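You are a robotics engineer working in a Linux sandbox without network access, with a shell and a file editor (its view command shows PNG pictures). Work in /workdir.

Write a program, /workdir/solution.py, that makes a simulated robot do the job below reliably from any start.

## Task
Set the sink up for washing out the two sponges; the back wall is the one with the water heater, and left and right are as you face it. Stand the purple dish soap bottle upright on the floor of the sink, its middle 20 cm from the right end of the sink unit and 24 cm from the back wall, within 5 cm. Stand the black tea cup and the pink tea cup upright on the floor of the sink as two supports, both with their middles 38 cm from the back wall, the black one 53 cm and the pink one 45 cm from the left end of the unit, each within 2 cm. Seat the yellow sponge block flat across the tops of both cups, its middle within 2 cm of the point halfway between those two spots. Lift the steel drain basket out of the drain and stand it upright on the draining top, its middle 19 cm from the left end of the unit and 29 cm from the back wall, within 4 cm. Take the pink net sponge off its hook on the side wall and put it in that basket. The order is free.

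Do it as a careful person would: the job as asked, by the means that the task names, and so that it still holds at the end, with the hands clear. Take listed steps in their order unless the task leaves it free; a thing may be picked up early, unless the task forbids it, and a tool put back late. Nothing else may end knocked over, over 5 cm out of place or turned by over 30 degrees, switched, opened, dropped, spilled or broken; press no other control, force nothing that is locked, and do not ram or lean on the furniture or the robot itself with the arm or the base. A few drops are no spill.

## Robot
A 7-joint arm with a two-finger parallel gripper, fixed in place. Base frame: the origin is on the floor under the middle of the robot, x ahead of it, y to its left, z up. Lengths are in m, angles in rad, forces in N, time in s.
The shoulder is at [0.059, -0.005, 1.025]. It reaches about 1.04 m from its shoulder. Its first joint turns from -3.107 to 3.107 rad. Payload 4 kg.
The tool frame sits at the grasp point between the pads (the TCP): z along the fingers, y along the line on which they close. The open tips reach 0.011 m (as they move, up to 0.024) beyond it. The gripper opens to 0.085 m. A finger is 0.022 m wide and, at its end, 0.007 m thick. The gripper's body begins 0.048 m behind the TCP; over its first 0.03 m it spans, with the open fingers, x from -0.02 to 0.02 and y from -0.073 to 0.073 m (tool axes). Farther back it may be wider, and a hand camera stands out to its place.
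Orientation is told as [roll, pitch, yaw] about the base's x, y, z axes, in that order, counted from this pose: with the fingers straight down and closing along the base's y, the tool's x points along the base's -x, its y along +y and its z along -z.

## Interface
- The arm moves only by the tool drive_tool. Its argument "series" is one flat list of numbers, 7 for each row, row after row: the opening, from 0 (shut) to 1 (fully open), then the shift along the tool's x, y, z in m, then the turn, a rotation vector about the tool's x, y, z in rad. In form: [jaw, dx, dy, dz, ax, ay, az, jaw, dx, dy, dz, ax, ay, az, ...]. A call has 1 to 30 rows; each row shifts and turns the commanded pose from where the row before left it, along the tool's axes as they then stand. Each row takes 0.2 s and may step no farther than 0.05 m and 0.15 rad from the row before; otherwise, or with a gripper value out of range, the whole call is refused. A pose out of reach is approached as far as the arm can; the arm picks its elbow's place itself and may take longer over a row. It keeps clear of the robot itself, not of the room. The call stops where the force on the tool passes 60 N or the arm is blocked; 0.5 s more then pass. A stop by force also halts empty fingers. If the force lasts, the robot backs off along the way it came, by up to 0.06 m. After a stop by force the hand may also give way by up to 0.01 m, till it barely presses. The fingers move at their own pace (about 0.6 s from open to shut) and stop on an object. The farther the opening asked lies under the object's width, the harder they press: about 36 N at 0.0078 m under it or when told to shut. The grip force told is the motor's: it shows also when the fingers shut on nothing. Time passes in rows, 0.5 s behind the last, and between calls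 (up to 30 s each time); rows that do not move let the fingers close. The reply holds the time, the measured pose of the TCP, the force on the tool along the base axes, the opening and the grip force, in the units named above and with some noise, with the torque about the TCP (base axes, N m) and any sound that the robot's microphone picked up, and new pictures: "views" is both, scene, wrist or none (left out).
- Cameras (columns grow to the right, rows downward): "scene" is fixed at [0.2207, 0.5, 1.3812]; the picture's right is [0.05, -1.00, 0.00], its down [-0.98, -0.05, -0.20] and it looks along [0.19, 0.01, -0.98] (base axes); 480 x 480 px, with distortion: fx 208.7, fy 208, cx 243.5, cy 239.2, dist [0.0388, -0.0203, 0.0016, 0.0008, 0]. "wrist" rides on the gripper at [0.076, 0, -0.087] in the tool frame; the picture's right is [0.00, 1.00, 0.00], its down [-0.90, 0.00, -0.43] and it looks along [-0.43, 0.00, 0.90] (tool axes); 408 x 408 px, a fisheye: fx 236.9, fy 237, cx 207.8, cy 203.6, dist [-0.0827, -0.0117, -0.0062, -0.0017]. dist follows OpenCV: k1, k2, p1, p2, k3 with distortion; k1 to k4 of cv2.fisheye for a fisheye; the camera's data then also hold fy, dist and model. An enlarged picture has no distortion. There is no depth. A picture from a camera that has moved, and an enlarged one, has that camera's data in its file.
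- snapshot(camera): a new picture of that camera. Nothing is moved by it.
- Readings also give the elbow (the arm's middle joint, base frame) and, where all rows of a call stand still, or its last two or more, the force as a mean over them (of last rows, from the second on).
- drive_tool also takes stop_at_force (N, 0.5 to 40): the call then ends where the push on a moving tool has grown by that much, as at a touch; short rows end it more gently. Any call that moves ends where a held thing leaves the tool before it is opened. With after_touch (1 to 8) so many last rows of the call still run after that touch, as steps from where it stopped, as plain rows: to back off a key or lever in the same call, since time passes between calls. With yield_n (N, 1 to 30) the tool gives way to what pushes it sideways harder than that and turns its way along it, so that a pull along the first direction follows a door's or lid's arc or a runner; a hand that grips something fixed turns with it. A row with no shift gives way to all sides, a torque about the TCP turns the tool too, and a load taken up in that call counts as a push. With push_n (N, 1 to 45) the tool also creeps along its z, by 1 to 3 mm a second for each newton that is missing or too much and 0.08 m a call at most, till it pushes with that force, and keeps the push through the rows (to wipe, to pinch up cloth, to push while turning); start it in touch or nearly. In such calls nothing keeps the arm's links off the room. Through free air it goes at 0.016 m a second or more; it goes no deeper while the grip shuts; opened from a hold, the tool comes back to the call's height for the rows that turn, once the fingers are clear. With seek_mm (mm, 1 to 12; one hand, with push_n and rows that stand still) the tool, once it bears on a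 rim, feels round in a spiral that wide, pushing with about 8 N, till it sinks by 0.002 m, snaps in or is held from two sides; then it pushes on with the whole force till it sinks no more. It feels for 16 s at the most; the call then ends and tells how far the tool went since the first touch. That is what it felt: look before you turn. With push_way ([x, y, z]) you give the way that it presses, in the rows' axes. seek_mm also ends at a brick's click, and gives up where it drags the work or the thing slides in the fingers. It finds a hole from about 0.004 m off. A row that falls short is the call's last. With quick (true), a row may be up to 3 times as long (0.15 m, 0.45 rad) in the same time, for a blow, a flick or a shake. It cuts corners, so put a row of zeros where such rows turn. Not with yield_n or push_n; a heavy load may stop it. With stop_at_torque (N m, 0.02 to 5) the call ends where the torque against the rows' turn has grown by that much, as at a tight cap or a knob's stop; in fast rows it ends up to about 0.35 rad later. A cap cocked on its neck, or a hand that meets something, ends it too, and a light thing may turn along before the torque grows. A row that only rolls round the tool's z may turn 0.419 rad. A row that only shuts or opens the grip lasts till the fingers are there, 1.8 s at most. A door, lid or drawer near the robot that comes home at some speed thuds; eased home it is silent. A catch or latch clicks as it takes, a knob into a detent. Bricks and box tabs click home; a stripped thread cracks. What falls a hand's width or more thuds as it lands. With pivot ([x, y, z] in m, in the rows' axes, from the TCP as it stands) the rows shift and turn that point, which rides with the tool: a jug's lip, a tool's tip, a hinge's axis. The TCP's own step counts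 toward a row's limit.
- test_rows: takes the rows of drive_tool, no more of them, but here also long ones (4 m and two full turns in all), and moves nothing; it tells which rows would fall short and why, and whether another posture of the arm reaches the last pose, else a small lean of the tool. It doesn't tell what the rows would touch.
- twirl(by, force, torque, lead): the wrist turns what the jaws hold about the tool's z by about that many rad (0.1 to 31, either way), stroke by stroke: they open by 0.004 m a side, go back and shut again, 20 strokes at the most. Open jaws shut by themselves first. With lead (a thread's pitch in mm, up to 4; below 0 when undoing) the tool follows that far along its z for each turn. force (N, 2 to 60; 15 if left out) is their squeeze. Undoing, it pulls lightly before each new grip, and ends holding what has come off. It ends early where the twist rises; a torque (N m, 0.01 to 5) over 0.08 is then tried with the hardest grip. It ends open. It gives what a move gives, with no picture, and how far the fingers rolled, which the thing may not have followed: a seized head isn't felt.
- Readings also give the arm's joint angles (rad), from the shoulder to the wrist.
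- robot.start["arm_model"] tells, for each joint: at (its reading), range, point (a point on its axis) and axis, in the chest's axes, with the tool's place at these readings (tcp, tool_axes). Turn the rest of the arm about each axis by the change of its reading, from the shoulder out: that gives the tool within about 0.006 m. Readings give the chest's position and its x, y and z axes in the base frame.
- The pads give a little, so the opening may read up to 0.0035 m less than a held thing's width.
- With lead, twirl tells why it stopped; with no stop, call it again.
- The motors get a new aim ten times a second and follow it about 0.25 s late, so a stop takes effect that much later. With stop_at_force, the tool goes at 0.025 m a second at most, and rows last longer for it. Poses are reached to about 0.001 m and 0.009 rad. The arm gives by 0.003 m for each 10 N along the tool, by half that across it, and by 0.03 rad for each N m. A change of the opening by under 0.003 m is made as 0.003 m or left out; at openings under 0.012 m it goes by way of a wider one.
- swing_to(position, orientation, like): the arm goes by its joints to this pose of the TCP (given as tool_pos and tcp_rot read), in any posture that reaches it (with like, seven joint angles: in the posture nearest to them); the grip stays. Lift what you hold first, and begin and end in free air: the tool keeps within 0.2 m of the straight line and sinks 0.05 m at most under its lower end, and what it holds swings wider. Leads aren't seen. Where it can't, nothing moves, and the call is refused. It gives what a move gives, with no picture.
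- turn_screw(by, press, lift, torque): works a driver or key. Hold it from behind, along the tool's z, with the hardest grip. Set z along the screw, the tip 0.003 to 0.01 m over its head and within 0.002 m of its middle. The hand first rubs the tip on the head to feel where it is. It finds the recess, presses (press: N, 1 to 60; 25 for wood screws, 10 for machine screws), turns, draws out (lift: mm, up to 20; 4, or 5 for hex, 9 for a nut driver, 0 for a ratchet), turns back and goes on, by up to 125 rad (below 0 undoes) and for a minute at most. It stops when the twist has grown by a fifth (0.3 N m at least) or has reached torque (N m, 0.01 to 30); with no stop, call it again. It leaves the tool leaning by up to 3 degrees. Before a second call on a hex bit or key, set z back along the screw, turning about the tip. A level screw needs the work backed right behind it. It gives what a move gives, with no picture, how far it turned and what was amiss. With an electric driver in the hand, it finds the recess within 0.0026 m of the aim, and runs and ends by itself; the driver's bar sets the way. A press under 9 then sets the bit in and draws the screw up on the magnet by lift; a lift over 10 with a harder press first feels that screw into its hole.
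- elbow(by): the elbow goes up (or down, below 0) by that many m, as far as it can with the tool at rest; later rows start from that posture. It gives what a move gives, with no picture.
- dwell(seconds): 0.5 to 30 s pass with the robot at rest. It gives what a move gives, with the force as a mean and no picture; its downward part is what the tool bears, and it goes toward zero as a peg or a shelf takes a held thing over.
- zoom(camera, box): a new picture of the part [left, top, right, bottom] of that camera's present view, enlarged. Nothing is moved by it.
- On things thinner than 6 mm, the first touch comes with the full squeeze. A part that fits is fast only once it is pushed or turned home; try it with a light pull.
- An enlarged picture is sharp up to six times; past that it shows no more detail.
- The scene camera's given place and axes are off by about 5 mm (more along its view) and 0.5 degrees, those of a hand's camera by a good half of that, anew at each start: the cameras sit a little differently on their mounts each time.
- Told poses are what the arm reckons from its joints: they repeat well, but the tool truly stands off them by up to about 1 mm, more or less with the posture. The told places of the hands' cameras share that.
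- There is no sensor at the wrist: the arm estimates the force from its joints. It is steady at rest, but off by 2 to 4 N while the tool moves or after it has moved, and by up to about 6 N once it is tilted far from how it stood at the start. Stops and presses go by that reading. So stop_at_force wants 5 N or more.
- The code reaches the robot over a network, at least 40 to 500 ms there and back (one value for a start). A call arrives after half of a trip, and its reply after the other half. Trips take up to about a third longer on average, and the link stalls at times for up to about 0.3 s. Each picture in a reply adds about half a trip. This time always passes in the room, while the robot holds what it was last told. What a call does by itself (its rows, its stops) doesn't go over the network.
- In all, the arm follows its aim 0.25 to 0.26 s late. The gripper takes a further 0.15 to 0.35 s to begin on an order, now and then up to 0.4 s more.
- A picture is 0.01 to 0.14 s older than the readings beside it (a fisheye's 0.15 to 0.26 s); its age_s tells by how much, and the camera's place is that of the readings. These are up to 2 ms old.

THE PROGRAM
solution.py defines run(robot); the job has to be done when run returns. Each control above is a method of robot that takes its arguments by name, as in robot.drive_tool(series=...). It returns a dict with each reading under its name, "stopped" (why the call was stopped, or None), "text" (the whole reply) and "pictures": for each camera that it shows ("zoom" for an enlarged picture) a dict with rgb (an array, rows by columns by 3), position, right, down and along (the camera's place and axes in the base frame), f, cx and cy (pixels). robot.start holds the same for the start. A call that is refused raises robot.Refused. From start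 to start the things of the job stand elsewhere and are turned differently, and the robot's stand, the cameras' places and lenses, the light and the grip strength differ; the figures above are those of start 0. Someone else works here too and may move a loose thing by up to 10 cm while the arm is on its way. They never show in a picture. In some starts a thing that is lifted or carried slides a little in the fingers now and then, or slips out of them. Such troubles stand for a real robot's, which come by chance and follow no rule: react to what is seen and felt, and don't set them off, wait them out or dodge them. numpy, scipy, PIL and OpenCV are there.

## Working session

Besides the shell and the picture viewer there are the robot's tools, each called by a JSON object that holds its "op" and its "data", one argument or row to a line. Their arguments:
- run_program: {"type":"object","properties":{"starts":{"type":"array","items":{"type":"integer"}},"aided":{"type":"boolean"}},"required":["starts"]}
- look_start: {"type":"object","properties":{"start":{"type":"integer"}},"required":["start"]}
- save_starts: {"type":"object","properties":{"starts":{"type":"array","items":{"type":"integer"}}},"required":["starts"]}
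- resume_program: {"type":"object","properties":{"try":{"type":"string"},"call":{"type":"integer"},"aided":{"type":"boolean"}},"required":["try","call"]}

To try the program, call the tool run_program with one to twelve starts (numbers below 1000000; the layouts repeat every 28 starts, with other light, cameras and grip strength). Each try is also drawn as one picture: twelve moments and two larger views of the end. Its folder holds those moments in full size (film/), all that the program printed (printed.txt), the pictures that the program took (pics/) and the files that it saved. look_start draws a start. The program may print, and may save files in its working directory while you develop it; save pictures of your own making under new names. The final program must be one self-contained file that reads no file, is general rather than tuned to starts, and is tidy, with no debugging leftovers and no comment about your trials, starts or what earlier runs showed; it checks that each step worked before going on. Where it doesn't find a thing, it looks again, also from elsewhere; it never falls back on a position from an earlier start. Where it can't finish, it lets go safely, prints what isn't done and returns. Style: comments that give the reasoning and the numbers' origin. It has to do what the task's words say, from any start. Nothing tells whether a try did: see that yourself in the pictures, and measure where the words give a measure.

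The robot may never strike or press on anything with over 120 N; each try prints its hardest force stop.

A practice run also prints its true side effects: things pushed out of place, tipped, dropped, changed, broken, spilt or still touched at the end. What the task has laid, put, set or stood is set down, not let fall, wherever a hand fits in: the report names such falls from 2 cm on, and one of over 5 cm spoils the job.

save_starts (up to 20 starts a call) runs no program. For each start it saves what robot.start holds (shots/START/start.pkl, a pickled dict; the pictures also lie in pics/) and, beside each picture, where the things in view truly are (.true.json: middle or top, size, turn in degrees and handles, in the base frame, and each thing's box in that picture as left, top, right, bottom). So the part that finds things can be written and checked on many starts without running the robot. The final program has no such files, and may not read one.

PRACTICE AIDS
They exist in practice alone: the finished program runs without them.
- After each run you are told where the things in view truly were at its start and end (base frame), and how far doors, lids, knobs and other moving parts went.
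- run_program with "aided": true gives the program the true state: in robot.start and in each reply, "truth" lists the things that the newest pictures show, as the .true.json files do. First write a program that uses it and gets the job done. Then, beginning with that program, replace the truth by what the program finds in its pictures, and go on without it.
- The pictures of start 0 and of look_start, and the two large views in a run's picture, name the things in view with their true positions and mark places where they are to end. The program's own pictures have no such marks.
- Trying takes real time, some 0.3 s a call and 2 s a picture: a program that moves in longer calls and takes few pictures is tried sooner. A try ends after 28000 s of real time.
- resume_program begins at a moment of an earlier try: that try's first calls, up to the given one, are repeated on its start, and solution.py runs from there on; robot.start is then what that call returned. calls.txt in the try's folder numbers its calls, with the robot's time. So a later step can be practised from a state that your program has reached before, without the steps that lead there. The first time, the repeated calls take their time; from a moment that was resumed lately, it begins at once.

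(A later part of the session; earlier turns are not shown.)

View /workdir/dev/m_scene_0.png

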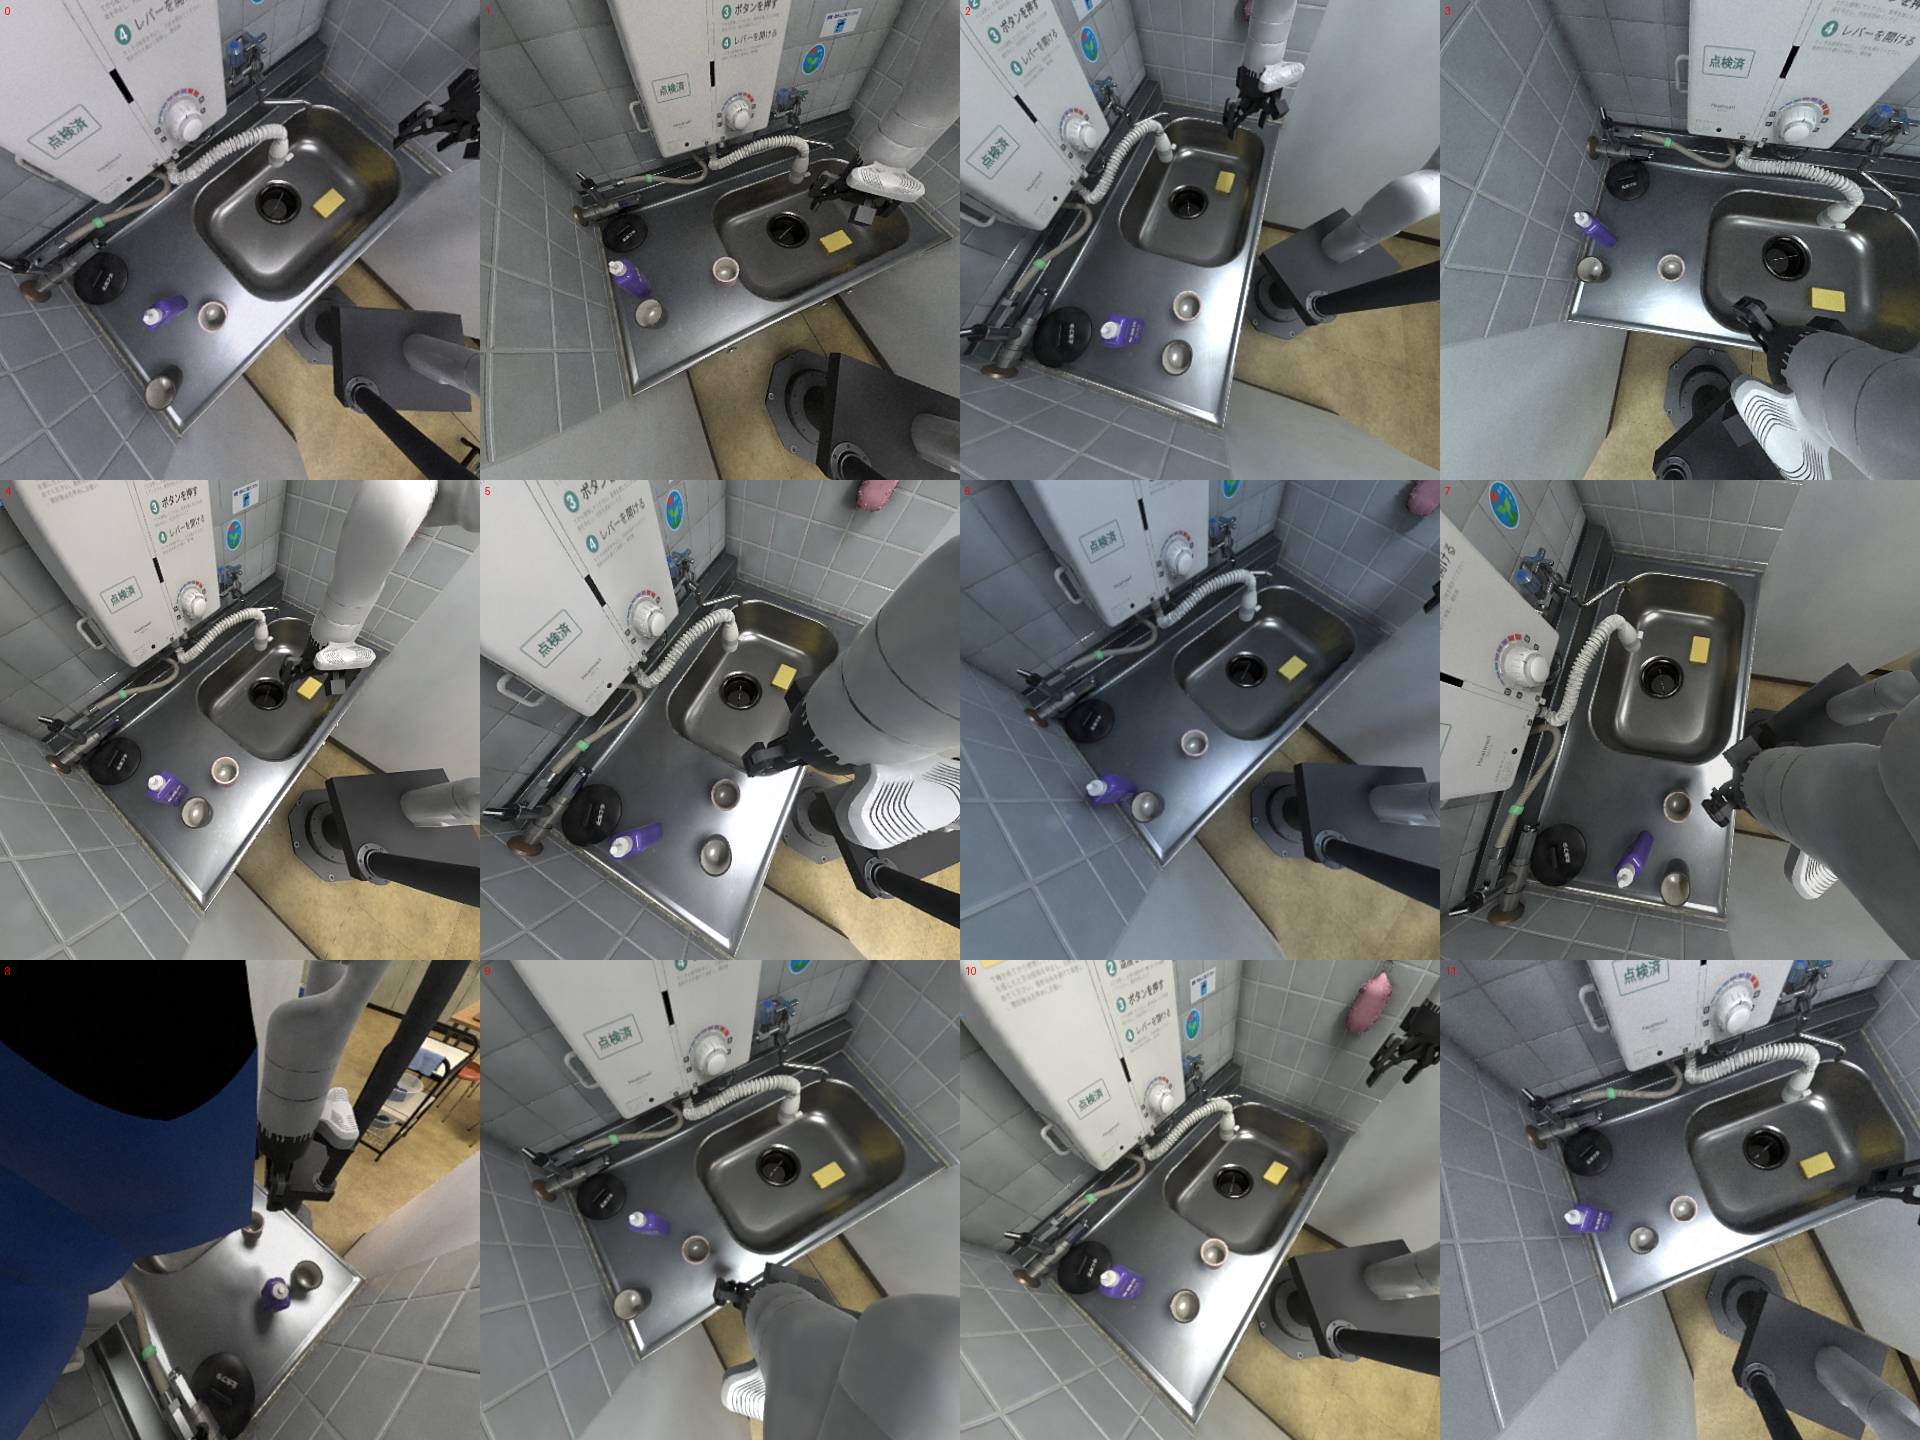

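View /workdir/dev/m_scene_12.png

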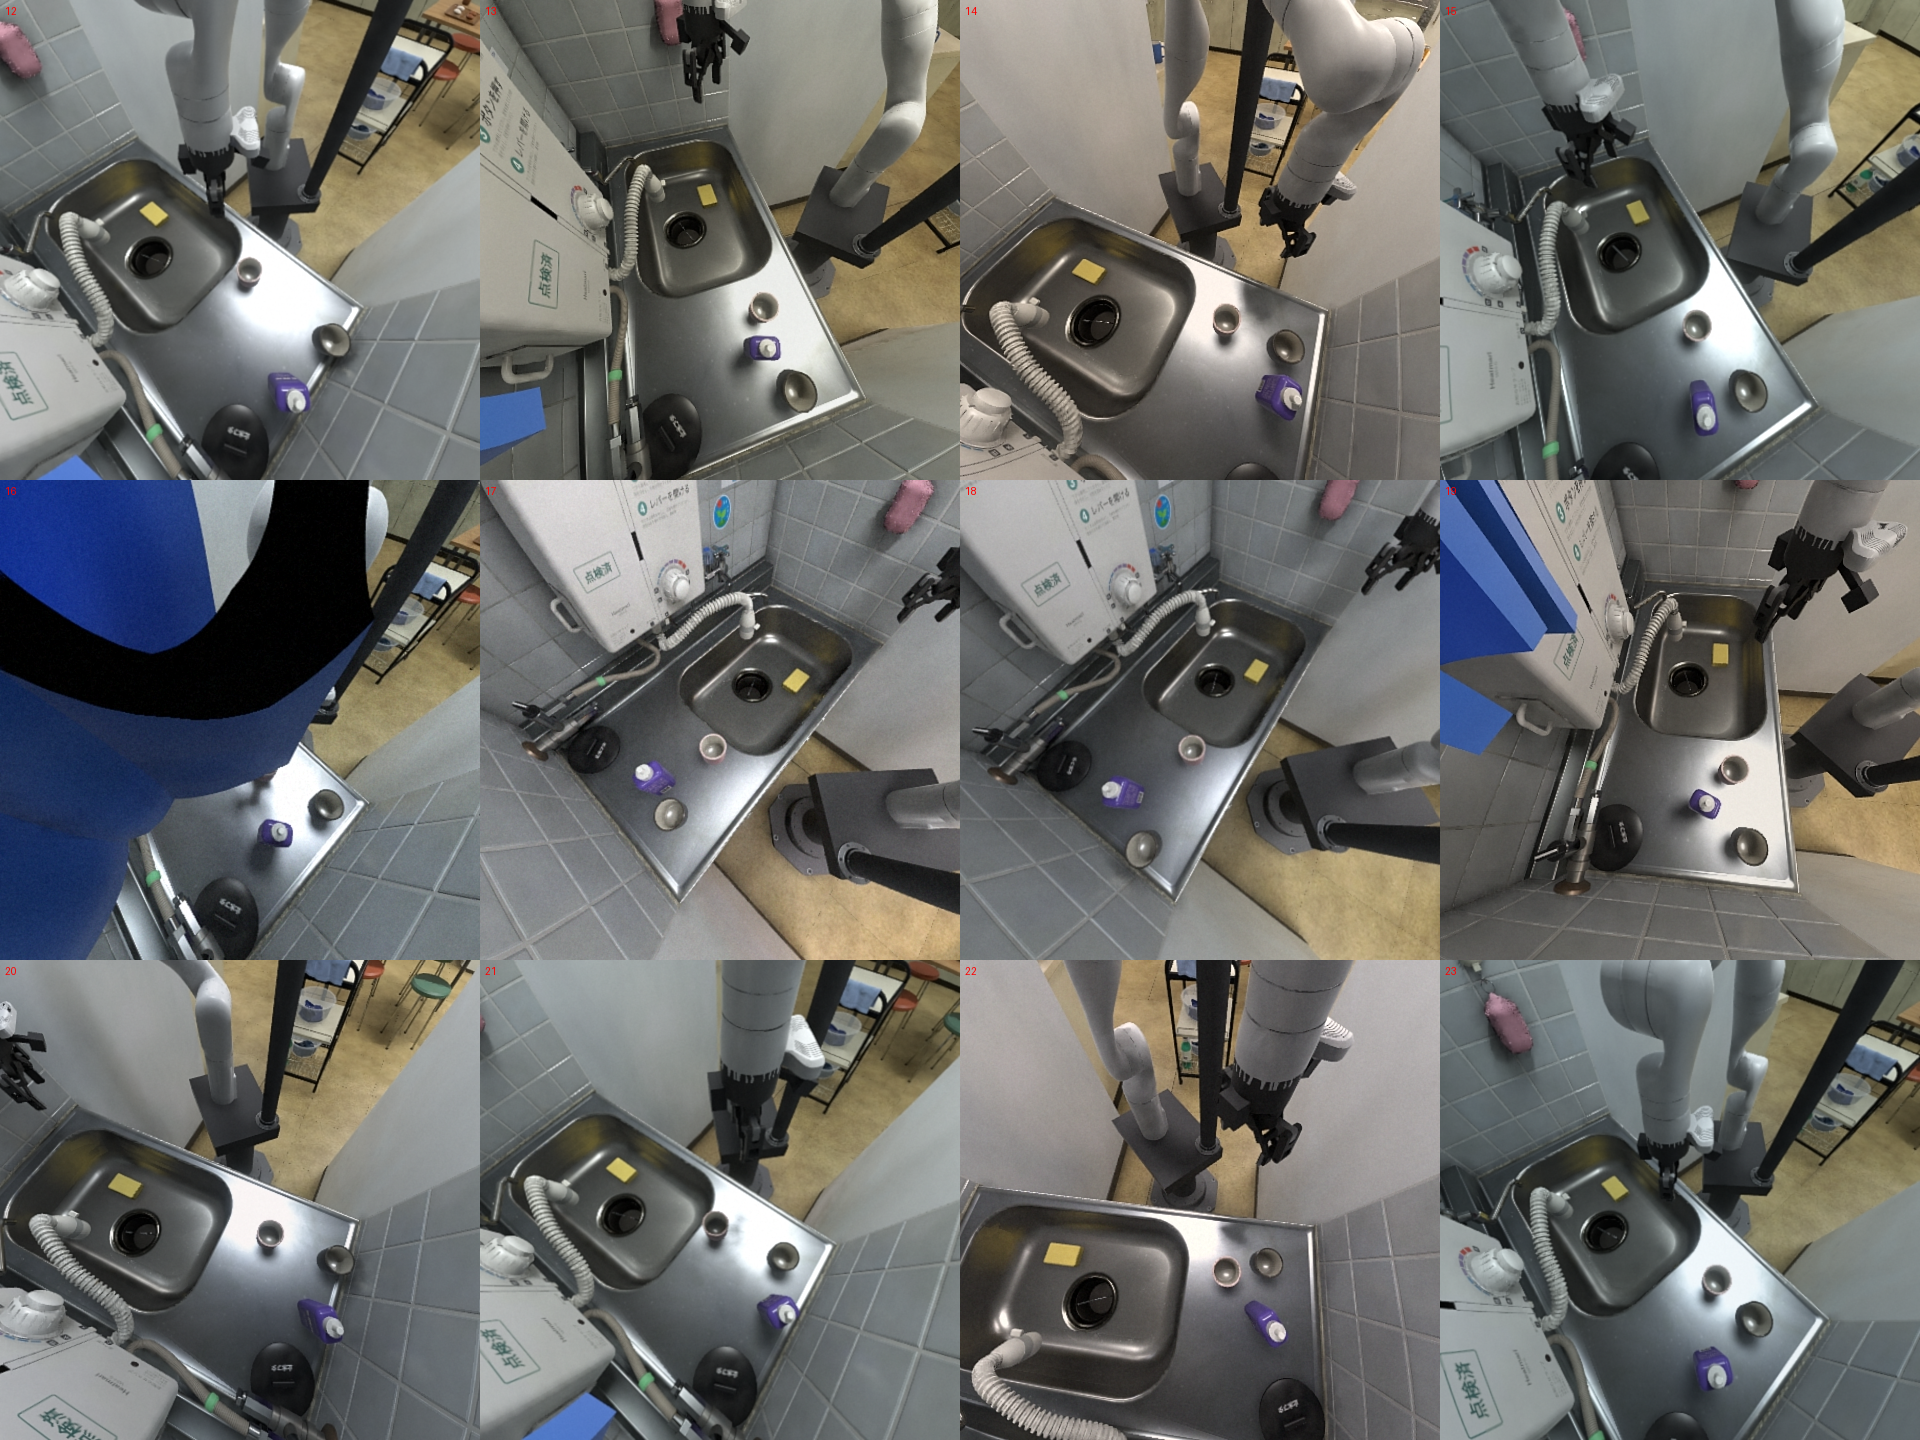

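View /workdir/dev/m_wrist_0.png

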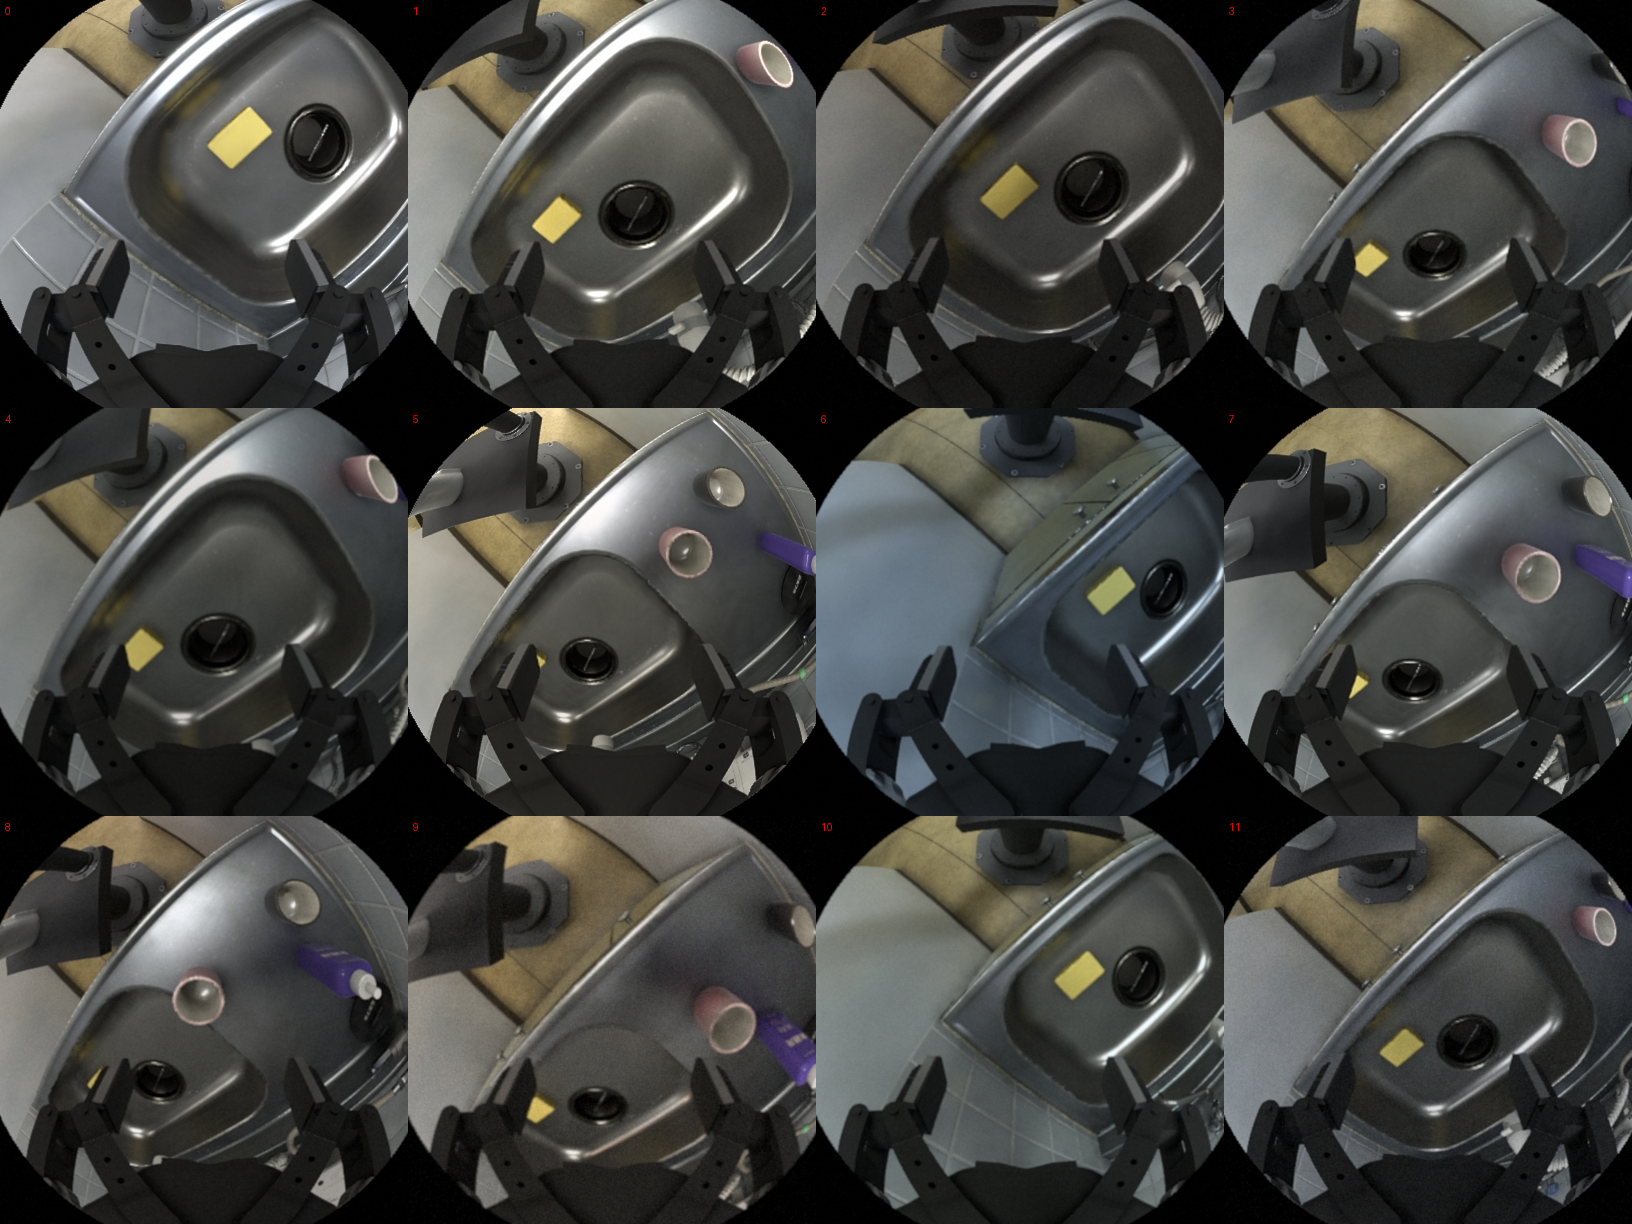

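```bash
cd /workdir; cat > dev/lib.py <<'E'
import numpy as np, pickle, cv2
from scipy.spatial.transform import Rotation as Rot
np.set_printoptions(precision=4,suppress=True,linewidth=200)
R0=np.diag([-1.,1.,-1.])
def unit(v): v=np.array(v,float); return v/np.linalg.norm(v)
def frame(z,x):
    z=unit(z); x=np.array(x,float); x=unit(x-z*(x@z)); return np.column_stack([x,np.cross(z,x),z])
def truth(r,name): return [t for t in r['truth'] if t['name']==name]
class Arm:
    def __init__(s,robot,o=None):
        s.robot=robot; s.r=robot.start; s.jaw=1. if s.r['finger_gap']>.08 else 0.; s.log=[]
        if o is None:
            b=truth(s.r,'sink bowl')[0]; o=b['top']
        s.o=np.array([o[0],o[1],0.]); s.S=Rot.from_euler('z',-45,degrees=True).as_matrix()
    def pose(s):
        return s.S.T@(np.array(s.r['tool_pos'])-s.o), s.S.T@Rot.from_euler('xyz',s.r['tcp_rot']).as_matrix()@R0
    def rows(s,p,R,step=.04,turn=.12,jaw=None):
        p0,Ra=s.pose(); p=np.array(p,float); R=Ra if R is None else R
        rv=Rot.from_matrix(Ra.T@R).as_rotvec()
        n=max(1,int(np.ceil(max(np.linalg.norm(p-p0)/step,np.linalg.norm(rv)/turn))))
        out=[]
        for i in range(n):
            out.append([s.jaw,*(Ra.T@(p-p0)/n),*(rv/n)]); Ra=Ra@Rot.from_rotvec(rv/n).as_matrix()
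        return out
    def move(s,p,R=None,step=.04,turn=.12,jaw=None,**kw):
        if jaw is not None: s.jaw=jaw
        rows=s.rows(p,R,step,turn)
        for i in range(0,len(rows),30):
            s.r=s.robot.drive_tool(series=[float(x) for r in rows[i:i+30] for x in r],**kw)
            if s.r['stopped']: break
        q,Q=s.pose()
        print('move',np.array(p),'err',q-p,'rot err %.3f'%(0 if R is None else Rot.from_matrix(Q.T@R).magnitude()),'F',s.S.T@s.r['wrist_force'],'gap',s.r['finger_gap'],s.r['grasp_force'],'q',s.r['joint angles'],'elb',s.S.T@(s.r['elbow']-s.o),s.r['stopped'] or '')
        return s.r
    def grip(s,jaw,n=4):
        s.jaw=jaw; s.r=s.robot.drive_tool(series=[jaw,0,0,0,0,0,0]*n); print('grip',s.r['finger_gap'],s.r['grasp_force'],s.S.T@s.r['wrist_force'],s.r['stopped']); return s.r
    def snap(s,tag,cam='wrist',box=None):
        r=s.robot.snapshot(camera=cam) if box is None else s.robot.zoom(camera=cam,box=box)
        p=dict(list(r['pictures'].values())[0]); p['tag']=tag; p['o']=s.o; p['truth']=r.get('truth'); p['tool']=s.pose()
        s.log.append(p); pickle.dump(s.log,open('log.pkl','wb')); return p
E
cat > solution.py <<'E'
import sys; sys.path.insert(0,'/workdir/dev')
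exec(open('/workdir/dev/lib.py').read())
def run(robot):
    a=Arm(robot)
    print(robot.start.keys())
    D=frame([0,0,-1],[0,-1,0])
    a.move([0,-.18,1.05],D); a.snap('a')
    a.move([-.1,-.15,1.05],frame([0,.7,-.7],[0,-1,-1])); a.snap('b')
    a.move([.1,-.15,1.05],frame([0,.7,-.7],[0,-1,-1])); a.snap('c')
    a.move([.1,-.12,1.1],frame([.8,.3,-.5],[-1,0,-1])); a.snap('d')
    a.move([.18,-.12,1.15],frame([.9,.3,-.2],[-1,0,-1])); a.snap('e')
    a.snap('ez',box=[120,60,300,240])
    a.move([0,-.15,1.0],D)
    a.move([0,-.03,.76],frame([0,.35,-1],[0,-1,0])); a.snap('f')
    a.move([0,.02,.69],frame([0,.35,-1],[0,-1,0])); a.snap('g')
    a.snap('gz',box=[120,100,300,280])
    a.move([0,-.03,.76],frame([0,.35,-1],[0,-1,0]))
    a.move([0,-.15,1.05],D)
    a.move([-.4,-.15,1.05],D); a.snap('h')
    a.move([-.5,-.15,1.05],D); a.snap('i')
    a.snap('s','scene')
E
```

```text
(no output)
```

{"op": "run_program", "data": {
  "starts": [0],
  "aided": true
}}

```text
start 0: the program ran to its end; ended at 36 s after 24 calls; force stops 0; side effects: none; picture: runs/004_start0/film.png
truly, at the start (base frame, m): dish soap bottle middle [0.152, 0.668, 0.894], turned 136.0 degrees; sink bowl top [0.485, 0.35, 0.64], turned -45.0 degrees; tea cup middle [-0.014, 0.664, 0.839], turned -88.0 degrees; tea cup middle [0.141, 0.566, 0.839], turned -45.0 degrees; kitchen sponge middle [0.516, 0.205, 0.655]; drain basket middle [0.52, 0.382, 0.588], turned -25.0 degrees; draining top top [0.127, 0.651, 0.8], turned -45.0 degrees; net sponge middle [0.662, 0.066, 1.163], turned -40.0 degrees; heater outlet lever middle [0.513, 0.409, 0.94], turned to 0.0 degrees (shut 0.0, open 70.0); cold tap spout middle [0.675, 0.415, 0.922], turned to 0.0 degrees (shut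 0.0, open 100.0); heater outlet hose middle [0.483, 0.523, 0.988], turned to 0.0 degrees (shut 0.0, open 40.0); cold tap handle middle [0.693, 0.502, 1.042], turned to 0.0 degrees (shut 0.0, open 150.0); heater water valve middle [0.655, 0.54, 1.049], turned to 180.0 degrees (shut 0.0, open 180.0)
truly, at the end (base frame, m): dish soap bottle middle [0.152, 0.668, 0.894], turned 136.0 degrees; sink bowl top [0.485, 0.35, 0.64], turned -45.0 degrees; tea cup middle [-0.014, 0.664, 0.839], turned -88.0 degrees; tea cup middle [0.141, 0.566, 0.839], turned -45.0 degrees; kitchen sponge middle [0.516, 0.205, 0.655]; drain basket middle [0.52, 0.382, 0.588], turned -25.0 degrees; draining top top [0.127, 0.651, 0.8], turned -45.0 degrees; net sponge middle [0.662, 0.066, 1.163], turned -40.0 degrees; heater gas cock middle [0.233, 0.898, 1.007], turned to 90.0 degrees (shut 0.0, open 90.0); spare gas cock middle [0.295, 0.836, 0.897], turned to 0.0 degrees (shut 0.0, open 90.0); heater battery drawer middle [0.392, 0.781, 1.076], slid to 0.0 (shut 0.0, open 0.085); drain lid middle [0.215, 0.877, 0.813], turned -20.0 degrees; heater ignition button middle [0.451, 0.593, 1.093], slid to -0.0 (shut 0.0, open 0.005); heater capacity slider middle [0.459, 0.647, 1.018], slid to 0.032 (shut 0.0, open 0.032); heater temperature dial middle [0.462, 0.604, 1.093], turned to 100.0 degrees (shut 0.0, open 200.0)
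truly, parts that move: heater outlet lever turns from 0 (shut) to 70 (open) degrees: 0 at the start, 0 to 0 on the way, 0 at the end; cold tap spout turns from 0 (shut) to 100 (open) degrees: 0 at the start, 0 to 0 on the way, 0 at the end; heater outlet hose turns from 0 (shut) to 40 (open) degrees: 0 at the start, 0 to 0 on the way, 0 at the end; cold tap handle turns from 0 (shut) to 150 (open) degrees: 0 at the start, 0 to 0 on the way, 0 at the end; heater water valve turns from 0 (shut) to 180 (open) degrees: 180 at the start, 180 to 180 on the way, 180 at the end; heater ignition button slides from 0 (shut) to 5 (open) mm: -0 at the start, -0 to -0 on the way, -0 at the end; heater temperature dial turns from 0 (shut) to 200 (open) degrees: 100 at the start, 100 to 100 on the way, 100 at the end; heater capacity slider slides from 0 (shut) to 32 (open) mm: 32 at the start, 32 to 32 on the way, 32 at the end
wrist_force', 'ft_torque', 'finger_gap', 'grasp_force', 'joint angles', 'elbow', 'chest position', 'chest axes', 'truth', 'pictures', 'arm_model'])
move [ 0.   -0.18  1.05] err [ 0.0003 -0.0005 -0.0011] rot err 0.005 F [ 0.1414 -0.1414 -1.3   ] gap 0.0852 0.0 q [-0.244, 0.38, -1.229, 1.648, 0.37, 1.374, 2.892] elb [ 0.0812 -0.4788  1.4181] 
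move [-0.1  -0.15  1.05] err [-0.0005  0.0007  0.0006] rot err 0.007 F [1.4142 0.     1.5   ] gap 0.0852 0.2 q [-1.417, 0.216, -2.492, 2.311, 0.955, 0.367, 2.094] elb [ 0.0069 -0.6124  1.437 ] 
move [ 0.1  -0.15  1.05] err [-0.0008 -0.0003  0.0014] rot err 0.006 F [-1.3435 -2.0506 -0.1   ] gap 0.0852 0.1 q [-1.204, 0.639, -1.899, 2.199, 0.967, 0.499, 2.698] elb [ 0.1662 -0.6611  1.3657] 
move [ 0.1  -0.12  1.1 ] err [ 0.0007  0.0006 -0.0004] rot err 0.007 F [-2.1213 -2.1213 -0.3   ] gap 0.0852 0.1 q [-1.895, -0.223, -2.84, 1.96, 1.147, 1.094, 0.86] elb [-0.1115 -0.4711  1.4351] 
move [ 0.18 -0.12  1.15] err [ 0.0009 -0.0008 -0.0004] rot err 0.002 F [-1.1314 -0.9899  0.5   ] gap 0.0852 0.0 q [-1.763, -0.314, -2.513, 2.056, 1.504, 1.065, 0.588] elb [-0.1414 -0.4468  1.4242] 
move [ 0.   -0.15  1.  ] err [0.0293 0.0046 0.0252] rot err 0.330 F [-1.8385 -0.2828  1.6   ] gap 0.0852 0.0 q [-2.468, -0.12, -3.061, 1.833, 0.113, 0.963, 3.061] elb [-0.0649 -0.495   1.4421] 
move [ 0.   -0.03  0.76] err [ 0.0206 -0.0918  0.21  ] rot err 0.234 F [-0.2121 -0.7778 -1.    ] gap 0.0852 0.1 q [-2.424, -0.22, -3.03, 1.911, 0.098, 0.766, 3.07] elb [-0.0645 -0.4548  1.435 ] 
move [0.   0.02 0.69] err [ 0.0135 -0.1058  0.2097] rot err 0.192 F [-0.7778 -1.9092  0.6   ] gap 0.0852 0.0 q [-2.41, -0.384, -3.032, 1.955, 0.084, 0.529, 3.079] elb [-0.0624 -0.389   1.415 ] 
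move [ 0.   -0.03  0.76] err [ 0.0083 -0.0454  0.1126] rot err 0.169 F [-1.6971 -0.7071  0.    ] gap 0.0852 0.2 q [-2.405, -0.445, -3.037, 1.977, 0.087, 0.429, 3.079] elb [-0.0623 -0.3649  1.4039] 
move [ 0.   -0.15  1.05] err [ 0.0064  0.0676 -0.1589] rot err 0.301 F [-0.2828 -0.1414  0.2   ] gap 0.0852 0.1 q [-2.395, -0.412, -3.033, 1.943, 0.087, 0.531, 3.081] elb [-0.0646 -0.3784  1.41  ] 
move [-0.4  -0.15  1.05] err [-0.0002 -0.0029 -0.0008] rot err 0.009 F [0.5657 0.4243 0.4   ] gap 0.0852 0.0 q [-1.543, -0.539, -2.887, 1.127, -0.124, 1.489, 2.562] elb [-0.2234 -0.4115  1.3851] 
move [-0.5  -0.15  1.05] err [-0.0003  0.0009  0.0003] rot err 0.003 F [-1.0607 -1.6263  0.4   ] gap 0.0852 0.0 q [-1.393, -0.773, -2.665, 0.73, -0.328, 1.693, 2.487] elb [-0.3059 -0.3939  1.3239]
```

```bash
cd /workdir; ls runs/004_start0 runs/004_start0/pics; cat runs/004_start0/calls.txt | cut -c1-200 | head -30; cat > dev/mont.py <<'E'
import sys,pickle,numpy as np
from PIL import Image,ImageDraw
L=pickle.load(open(sys.argv[1]+'/log.pkl','rb'))
if len(sys.argv)>2: L=[p for p in L if p['tag'] in sys.argv[2:]]
n=480; c=4 if len(L)>4 else 2
if len(L)<=4: n=720
M=Image.new('RGB',(c*n,((len(L)+c-1)//c)*n))
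for i,p in enumerate(L):
    im=Image.fromarray(p['rgb']).resize((n,n),Image.LANCZOS);ImageDraw.Draw(im).text((5,5),p['tag'],fill='red');M.paste(im,(i%c*n,i//c*n))
M.save('dev/m.png')
E
python3 dev/mont.py runs/004_start0
```

```text
runs/004_start0:
calls.txt
film
film.png
log.pkl
pics
printed.txt
solution.py

runs/004_start0/pics:
000_scene.json
000_scene.png
000_wrist.json
000_wrist.png
002_wrist.json
002_wrist.png
005_wrist.json
005_wrist.png
007_wrist.json
007_wrist.png
010_wrist.json
010_wrist.png
012_wrist.json
012_wrist.png
013_zoom.json
013_zoom.png
017_wrist.json
017_wrist.png
019_wrist.json
019_wrist.png
020_zoom.json
020_zoom.png
025_wrist.json
025_wrist.png
028_wrist.json
028_wrist.png
029_scene.json
029_scene.png
1 2.1 s drive_tool
2 2.5 s snapshot
3 5.2 s drive_tool
4 5.6 s snapshot
5 8.6 s drive_tool
6 9.0 s snapshot
7 13.2 s drive_tool
8 13.6 s snapshot
9 16.2 s drive_tool
10 16.7 s snapshot
11 17.3 s zoom
12 22.7 s drive_tool
13 24.0 s drive_tool
14 24.3 s snapshot
15 26.0 s drive_tool
16 26.4 s snapshot
17 27.1 s zoom
18 28.4 s drive_tool
19 29.5 s drive_tool
20 32.9 s drive_tool
21 33.3 s snapshot
22 35.1 s drive_tool
23 35.5 s snapshot
24 36.1 s snapshot
```

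View /workdir/dev/m.png

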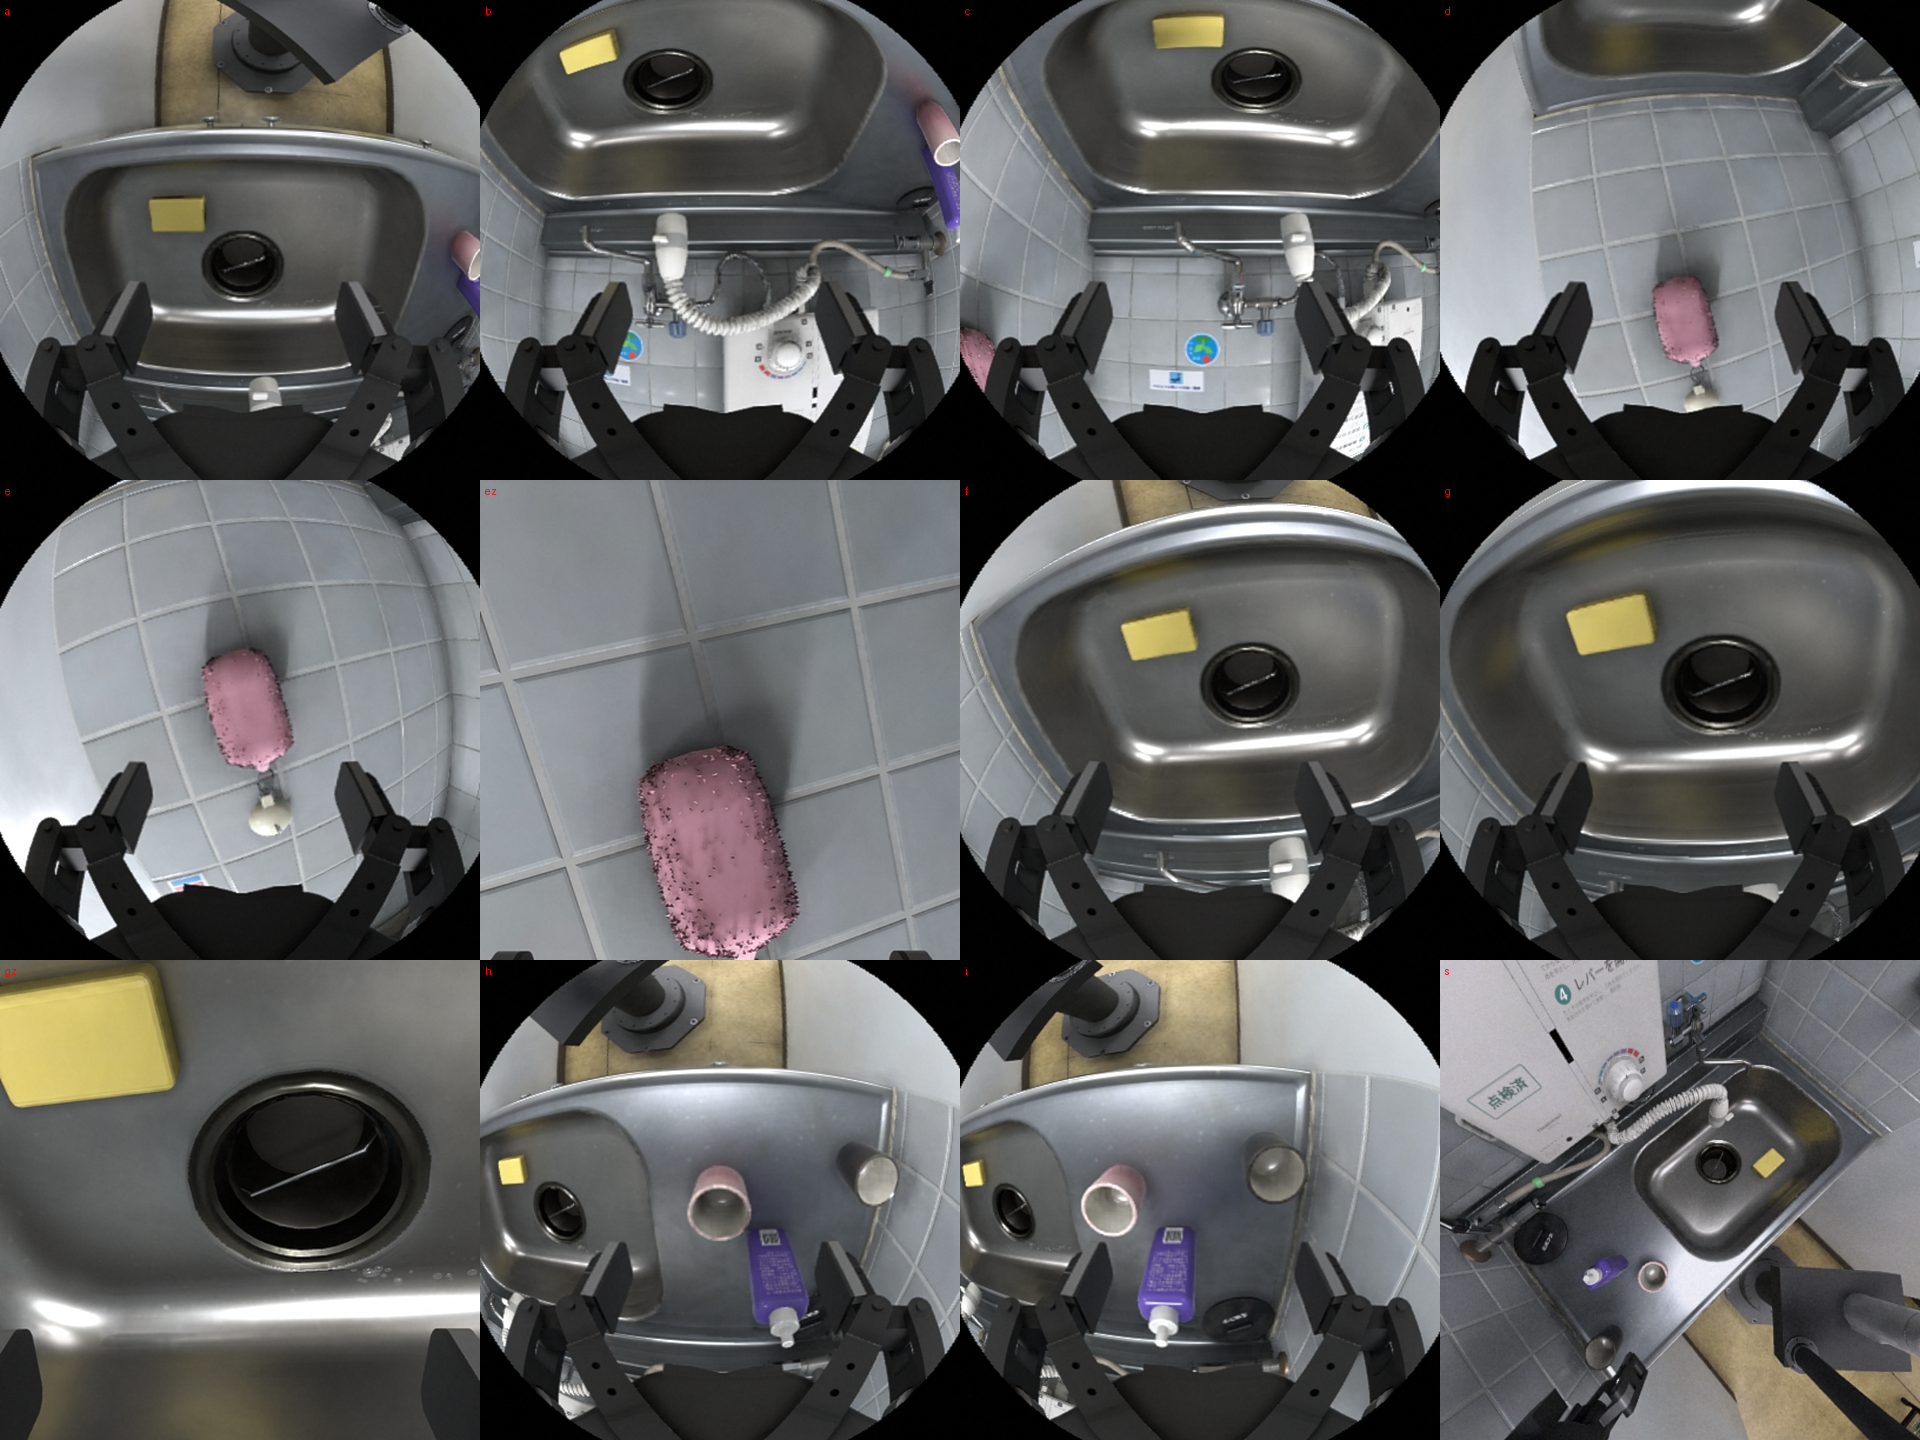

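View /workdir/runs/004_start0/film.png

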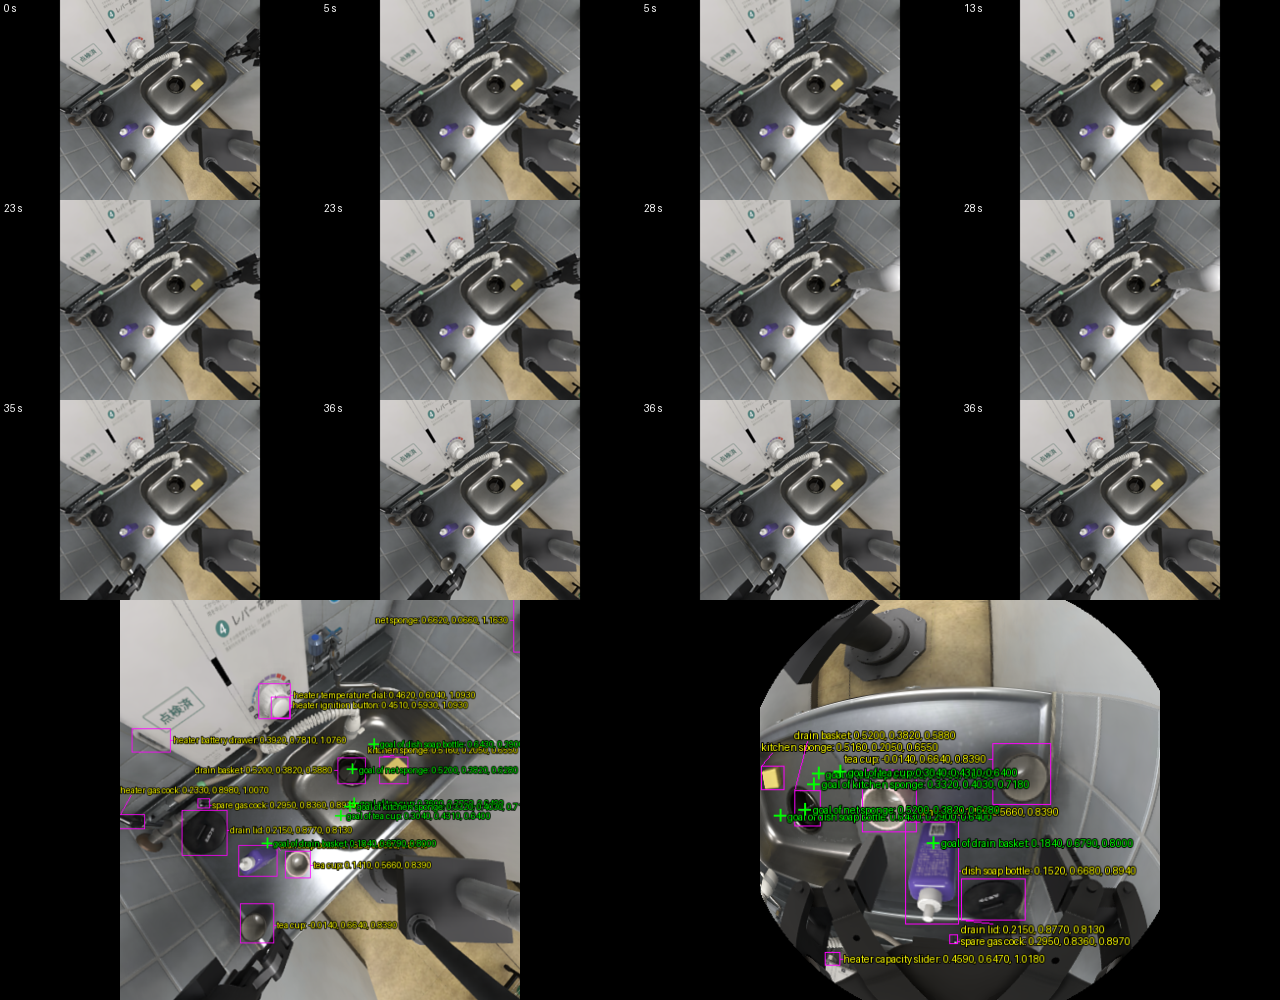

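```bash
cd /workdir; cat >> dev/lib.py <<'E'
def Rz(d): return Rot.from_euler('z',d,degrees=True).as_matrix()
def ori(psi,lean=0,toward=270):
    """camera side psi; wrist leaning by lean deg toward azimuth"""
    t=np.radians(toward); ax=np.array([-np.sin(t),np.cos(t),0])
    return Rot.from_rotvec(ax*np.radians(lean)).as_matrix()@Rz(psi)@np.diag([1.,-1,-1])
def rays(p,px):
    px=np.array(px,float).reshape(-1,1,2); K=np.array([[p['f'],0,p['cx']],[0,p.get('fy',p['f']),p['cy']],[0,0,1]])
    if p.get('model')=='fisheye': n=cv2.fisheye.undistortPoints(px,K,np.array(p['dist']))
    else: n=cv2.undistortPoints(px,K,np.array(p.get('dist',np.zeros(5))))
    n=n.reshape(-1,2); S=Rz(-45)
    d=n[:,:1]*p['right']+n[:,1:]*p['down']+p['along']
    return S.T@(p['position']-p['o']),(d/np.linalg.norm(d,axis=1,keepdims=True))@S
def proj(p,P):
    P=np.array(P,float); sh=P.shape[:-1]; P=P.reshape(-1,3)@Rz(-45).T+p['o']-p['position']
    x,y,z=P@p['right'],P@p['down'],P@p['along']
    if p.get('model')=='fisheye':
        r=np.hypot(x,y)+1e-12; t=np.arctan2(r,z); k=p['dist']; td=t*(1+k[0]*t**2+k[1]*t**4+k[2]*t**6+k[3]*t**8); td=np.where(t>1.25,9,td); a,b=x*td/r,y*td/r
    else:
        a,b=x/z,y/z
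        if 'dist' in p:
            k=p['dist']; r2=a*a+b*b; g=1+k[0]*r2+k[1]*r2*r2; a,b=a*g+2*k[2]*a*b+k[3]*(r2+2*a*a),b*g+k[2]*(r2+2*b*b)+2*k[3]*a*b
    return np.stack([a*p['f']+p['cx'],b*p.get('fy',p['f'])+p['cy']],-1).reshape(*sh,2)
def ortho(p,org,e1,e2,n1,n2):
    I,J=np.meshgrid(np.arange(n1),np.arange(n2)); P=np.array(org)+I[...,None]*np.array(e1)+J[...,None]*np.array(e2)
    m=proj(p,P).astype(np.float32); return cv2.remap(p['rgb'],m[...,0],m[...,1],cv2.INTER_CUBIC)
def tri(obs):
    A=np.zeros((3,3));b=np.zeros(3);L=[]
    for p,px in obs:
        o,d=rays(p,px); d=d[0]; M=np.eye(3)-np.outer(d,d); A+=M;b+=M@o;L.append((M,o))
    X=np.linalg.solve(A,b); return X,[round(float(np.linalg.norm(M@(X-o))),4) for M,o in L]
def zoom_at(a,tag,P,half,cam='wrist'):
    p=a.snap(tag,cam); c=proj(p,P); o=Rz(-45).T@(p['position']-p['o']); h=max(34,p['f']*half/np.linalg.norm(np.array(P)-o)); n=p['rgb'].shape[0]
    c=np.clip(c,h,n-h); return a.snap(tag+'z',cam,[int(c[0]-h),int(c[1]-h),int(c[0]+h),int(c[1]+h)])
E
cat > solution.py <<'E'
exec(open('/workdir/dev/lib.py').read())
def run(robot):
    a=Arm(robot)
    a.move([-.05,-.12,1.03],ori(180))
    r=robot.elbow(by=.2); a.r=r; print(r['text'])
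    a.move([-.05,-.12,1.03],ori(90)); a.snap('a')
    a.move([-.05,-.12,1.03],ori(0)); a.snap('b')
    print(robot.test_rows(series=[1,0,0,.1,0,0,0])['text'])
    a.move([.0,-.06,.8],ori(0,10)); zoom_at(a,'c',[0,.048,.61],.08)
    a.move([.0,.02,.70],ori(20,20,290)); zoom_at(a,'d',[0,.048,.61],.075)
    a.move([.0,-.06,.72],ori(20,10,290))
    a.move([.0,-.06,.72],ori(90,10,270));zoom_at(a,'e',[0,.048,.61],.075)
    a.move([.0,-.07,.72],ori(170,10,270));zoom_at(a,'f',[0,.048,.61],.075)
    a.move([.0,-.08,.9],ori(90,10,270))
    a.move([.0,-.08,1.0],ori(0,0,270))
    a.move([.15,-.076,1.2],ori(0,60,180)); zoom_at(a,'g',[.33,-.076,1.23],.05)
    a.move([.2,-.15,1.22],ori(35,70,215)); zoom_at(a,'h',[.33,-.076,1.24],.04)
    a.move([.26,-.2,1.22],ori(60,75,240)); zoom_at(a,'i',[.33,-.076,1.24],.04)
    a.snap('iz2',box=[100,60,320,280])
    a.move([.15,-.076,1.2],ori(0,60,180))
    a.move([.0,-.08,1.05],ori(0,0,270))
    a.move([-.35,-.1,1.05],ori(0,0,270)); zoom_at(a,'j',[-.46,-.011,.93],.08)
    a.move([-.5,-.1,1.05],ori(0,0,270)); zoom_at(a,'k',[-.575,-.131,.85],.06)
    a.snap('s','scene')
E
```

```text
(no output)
```

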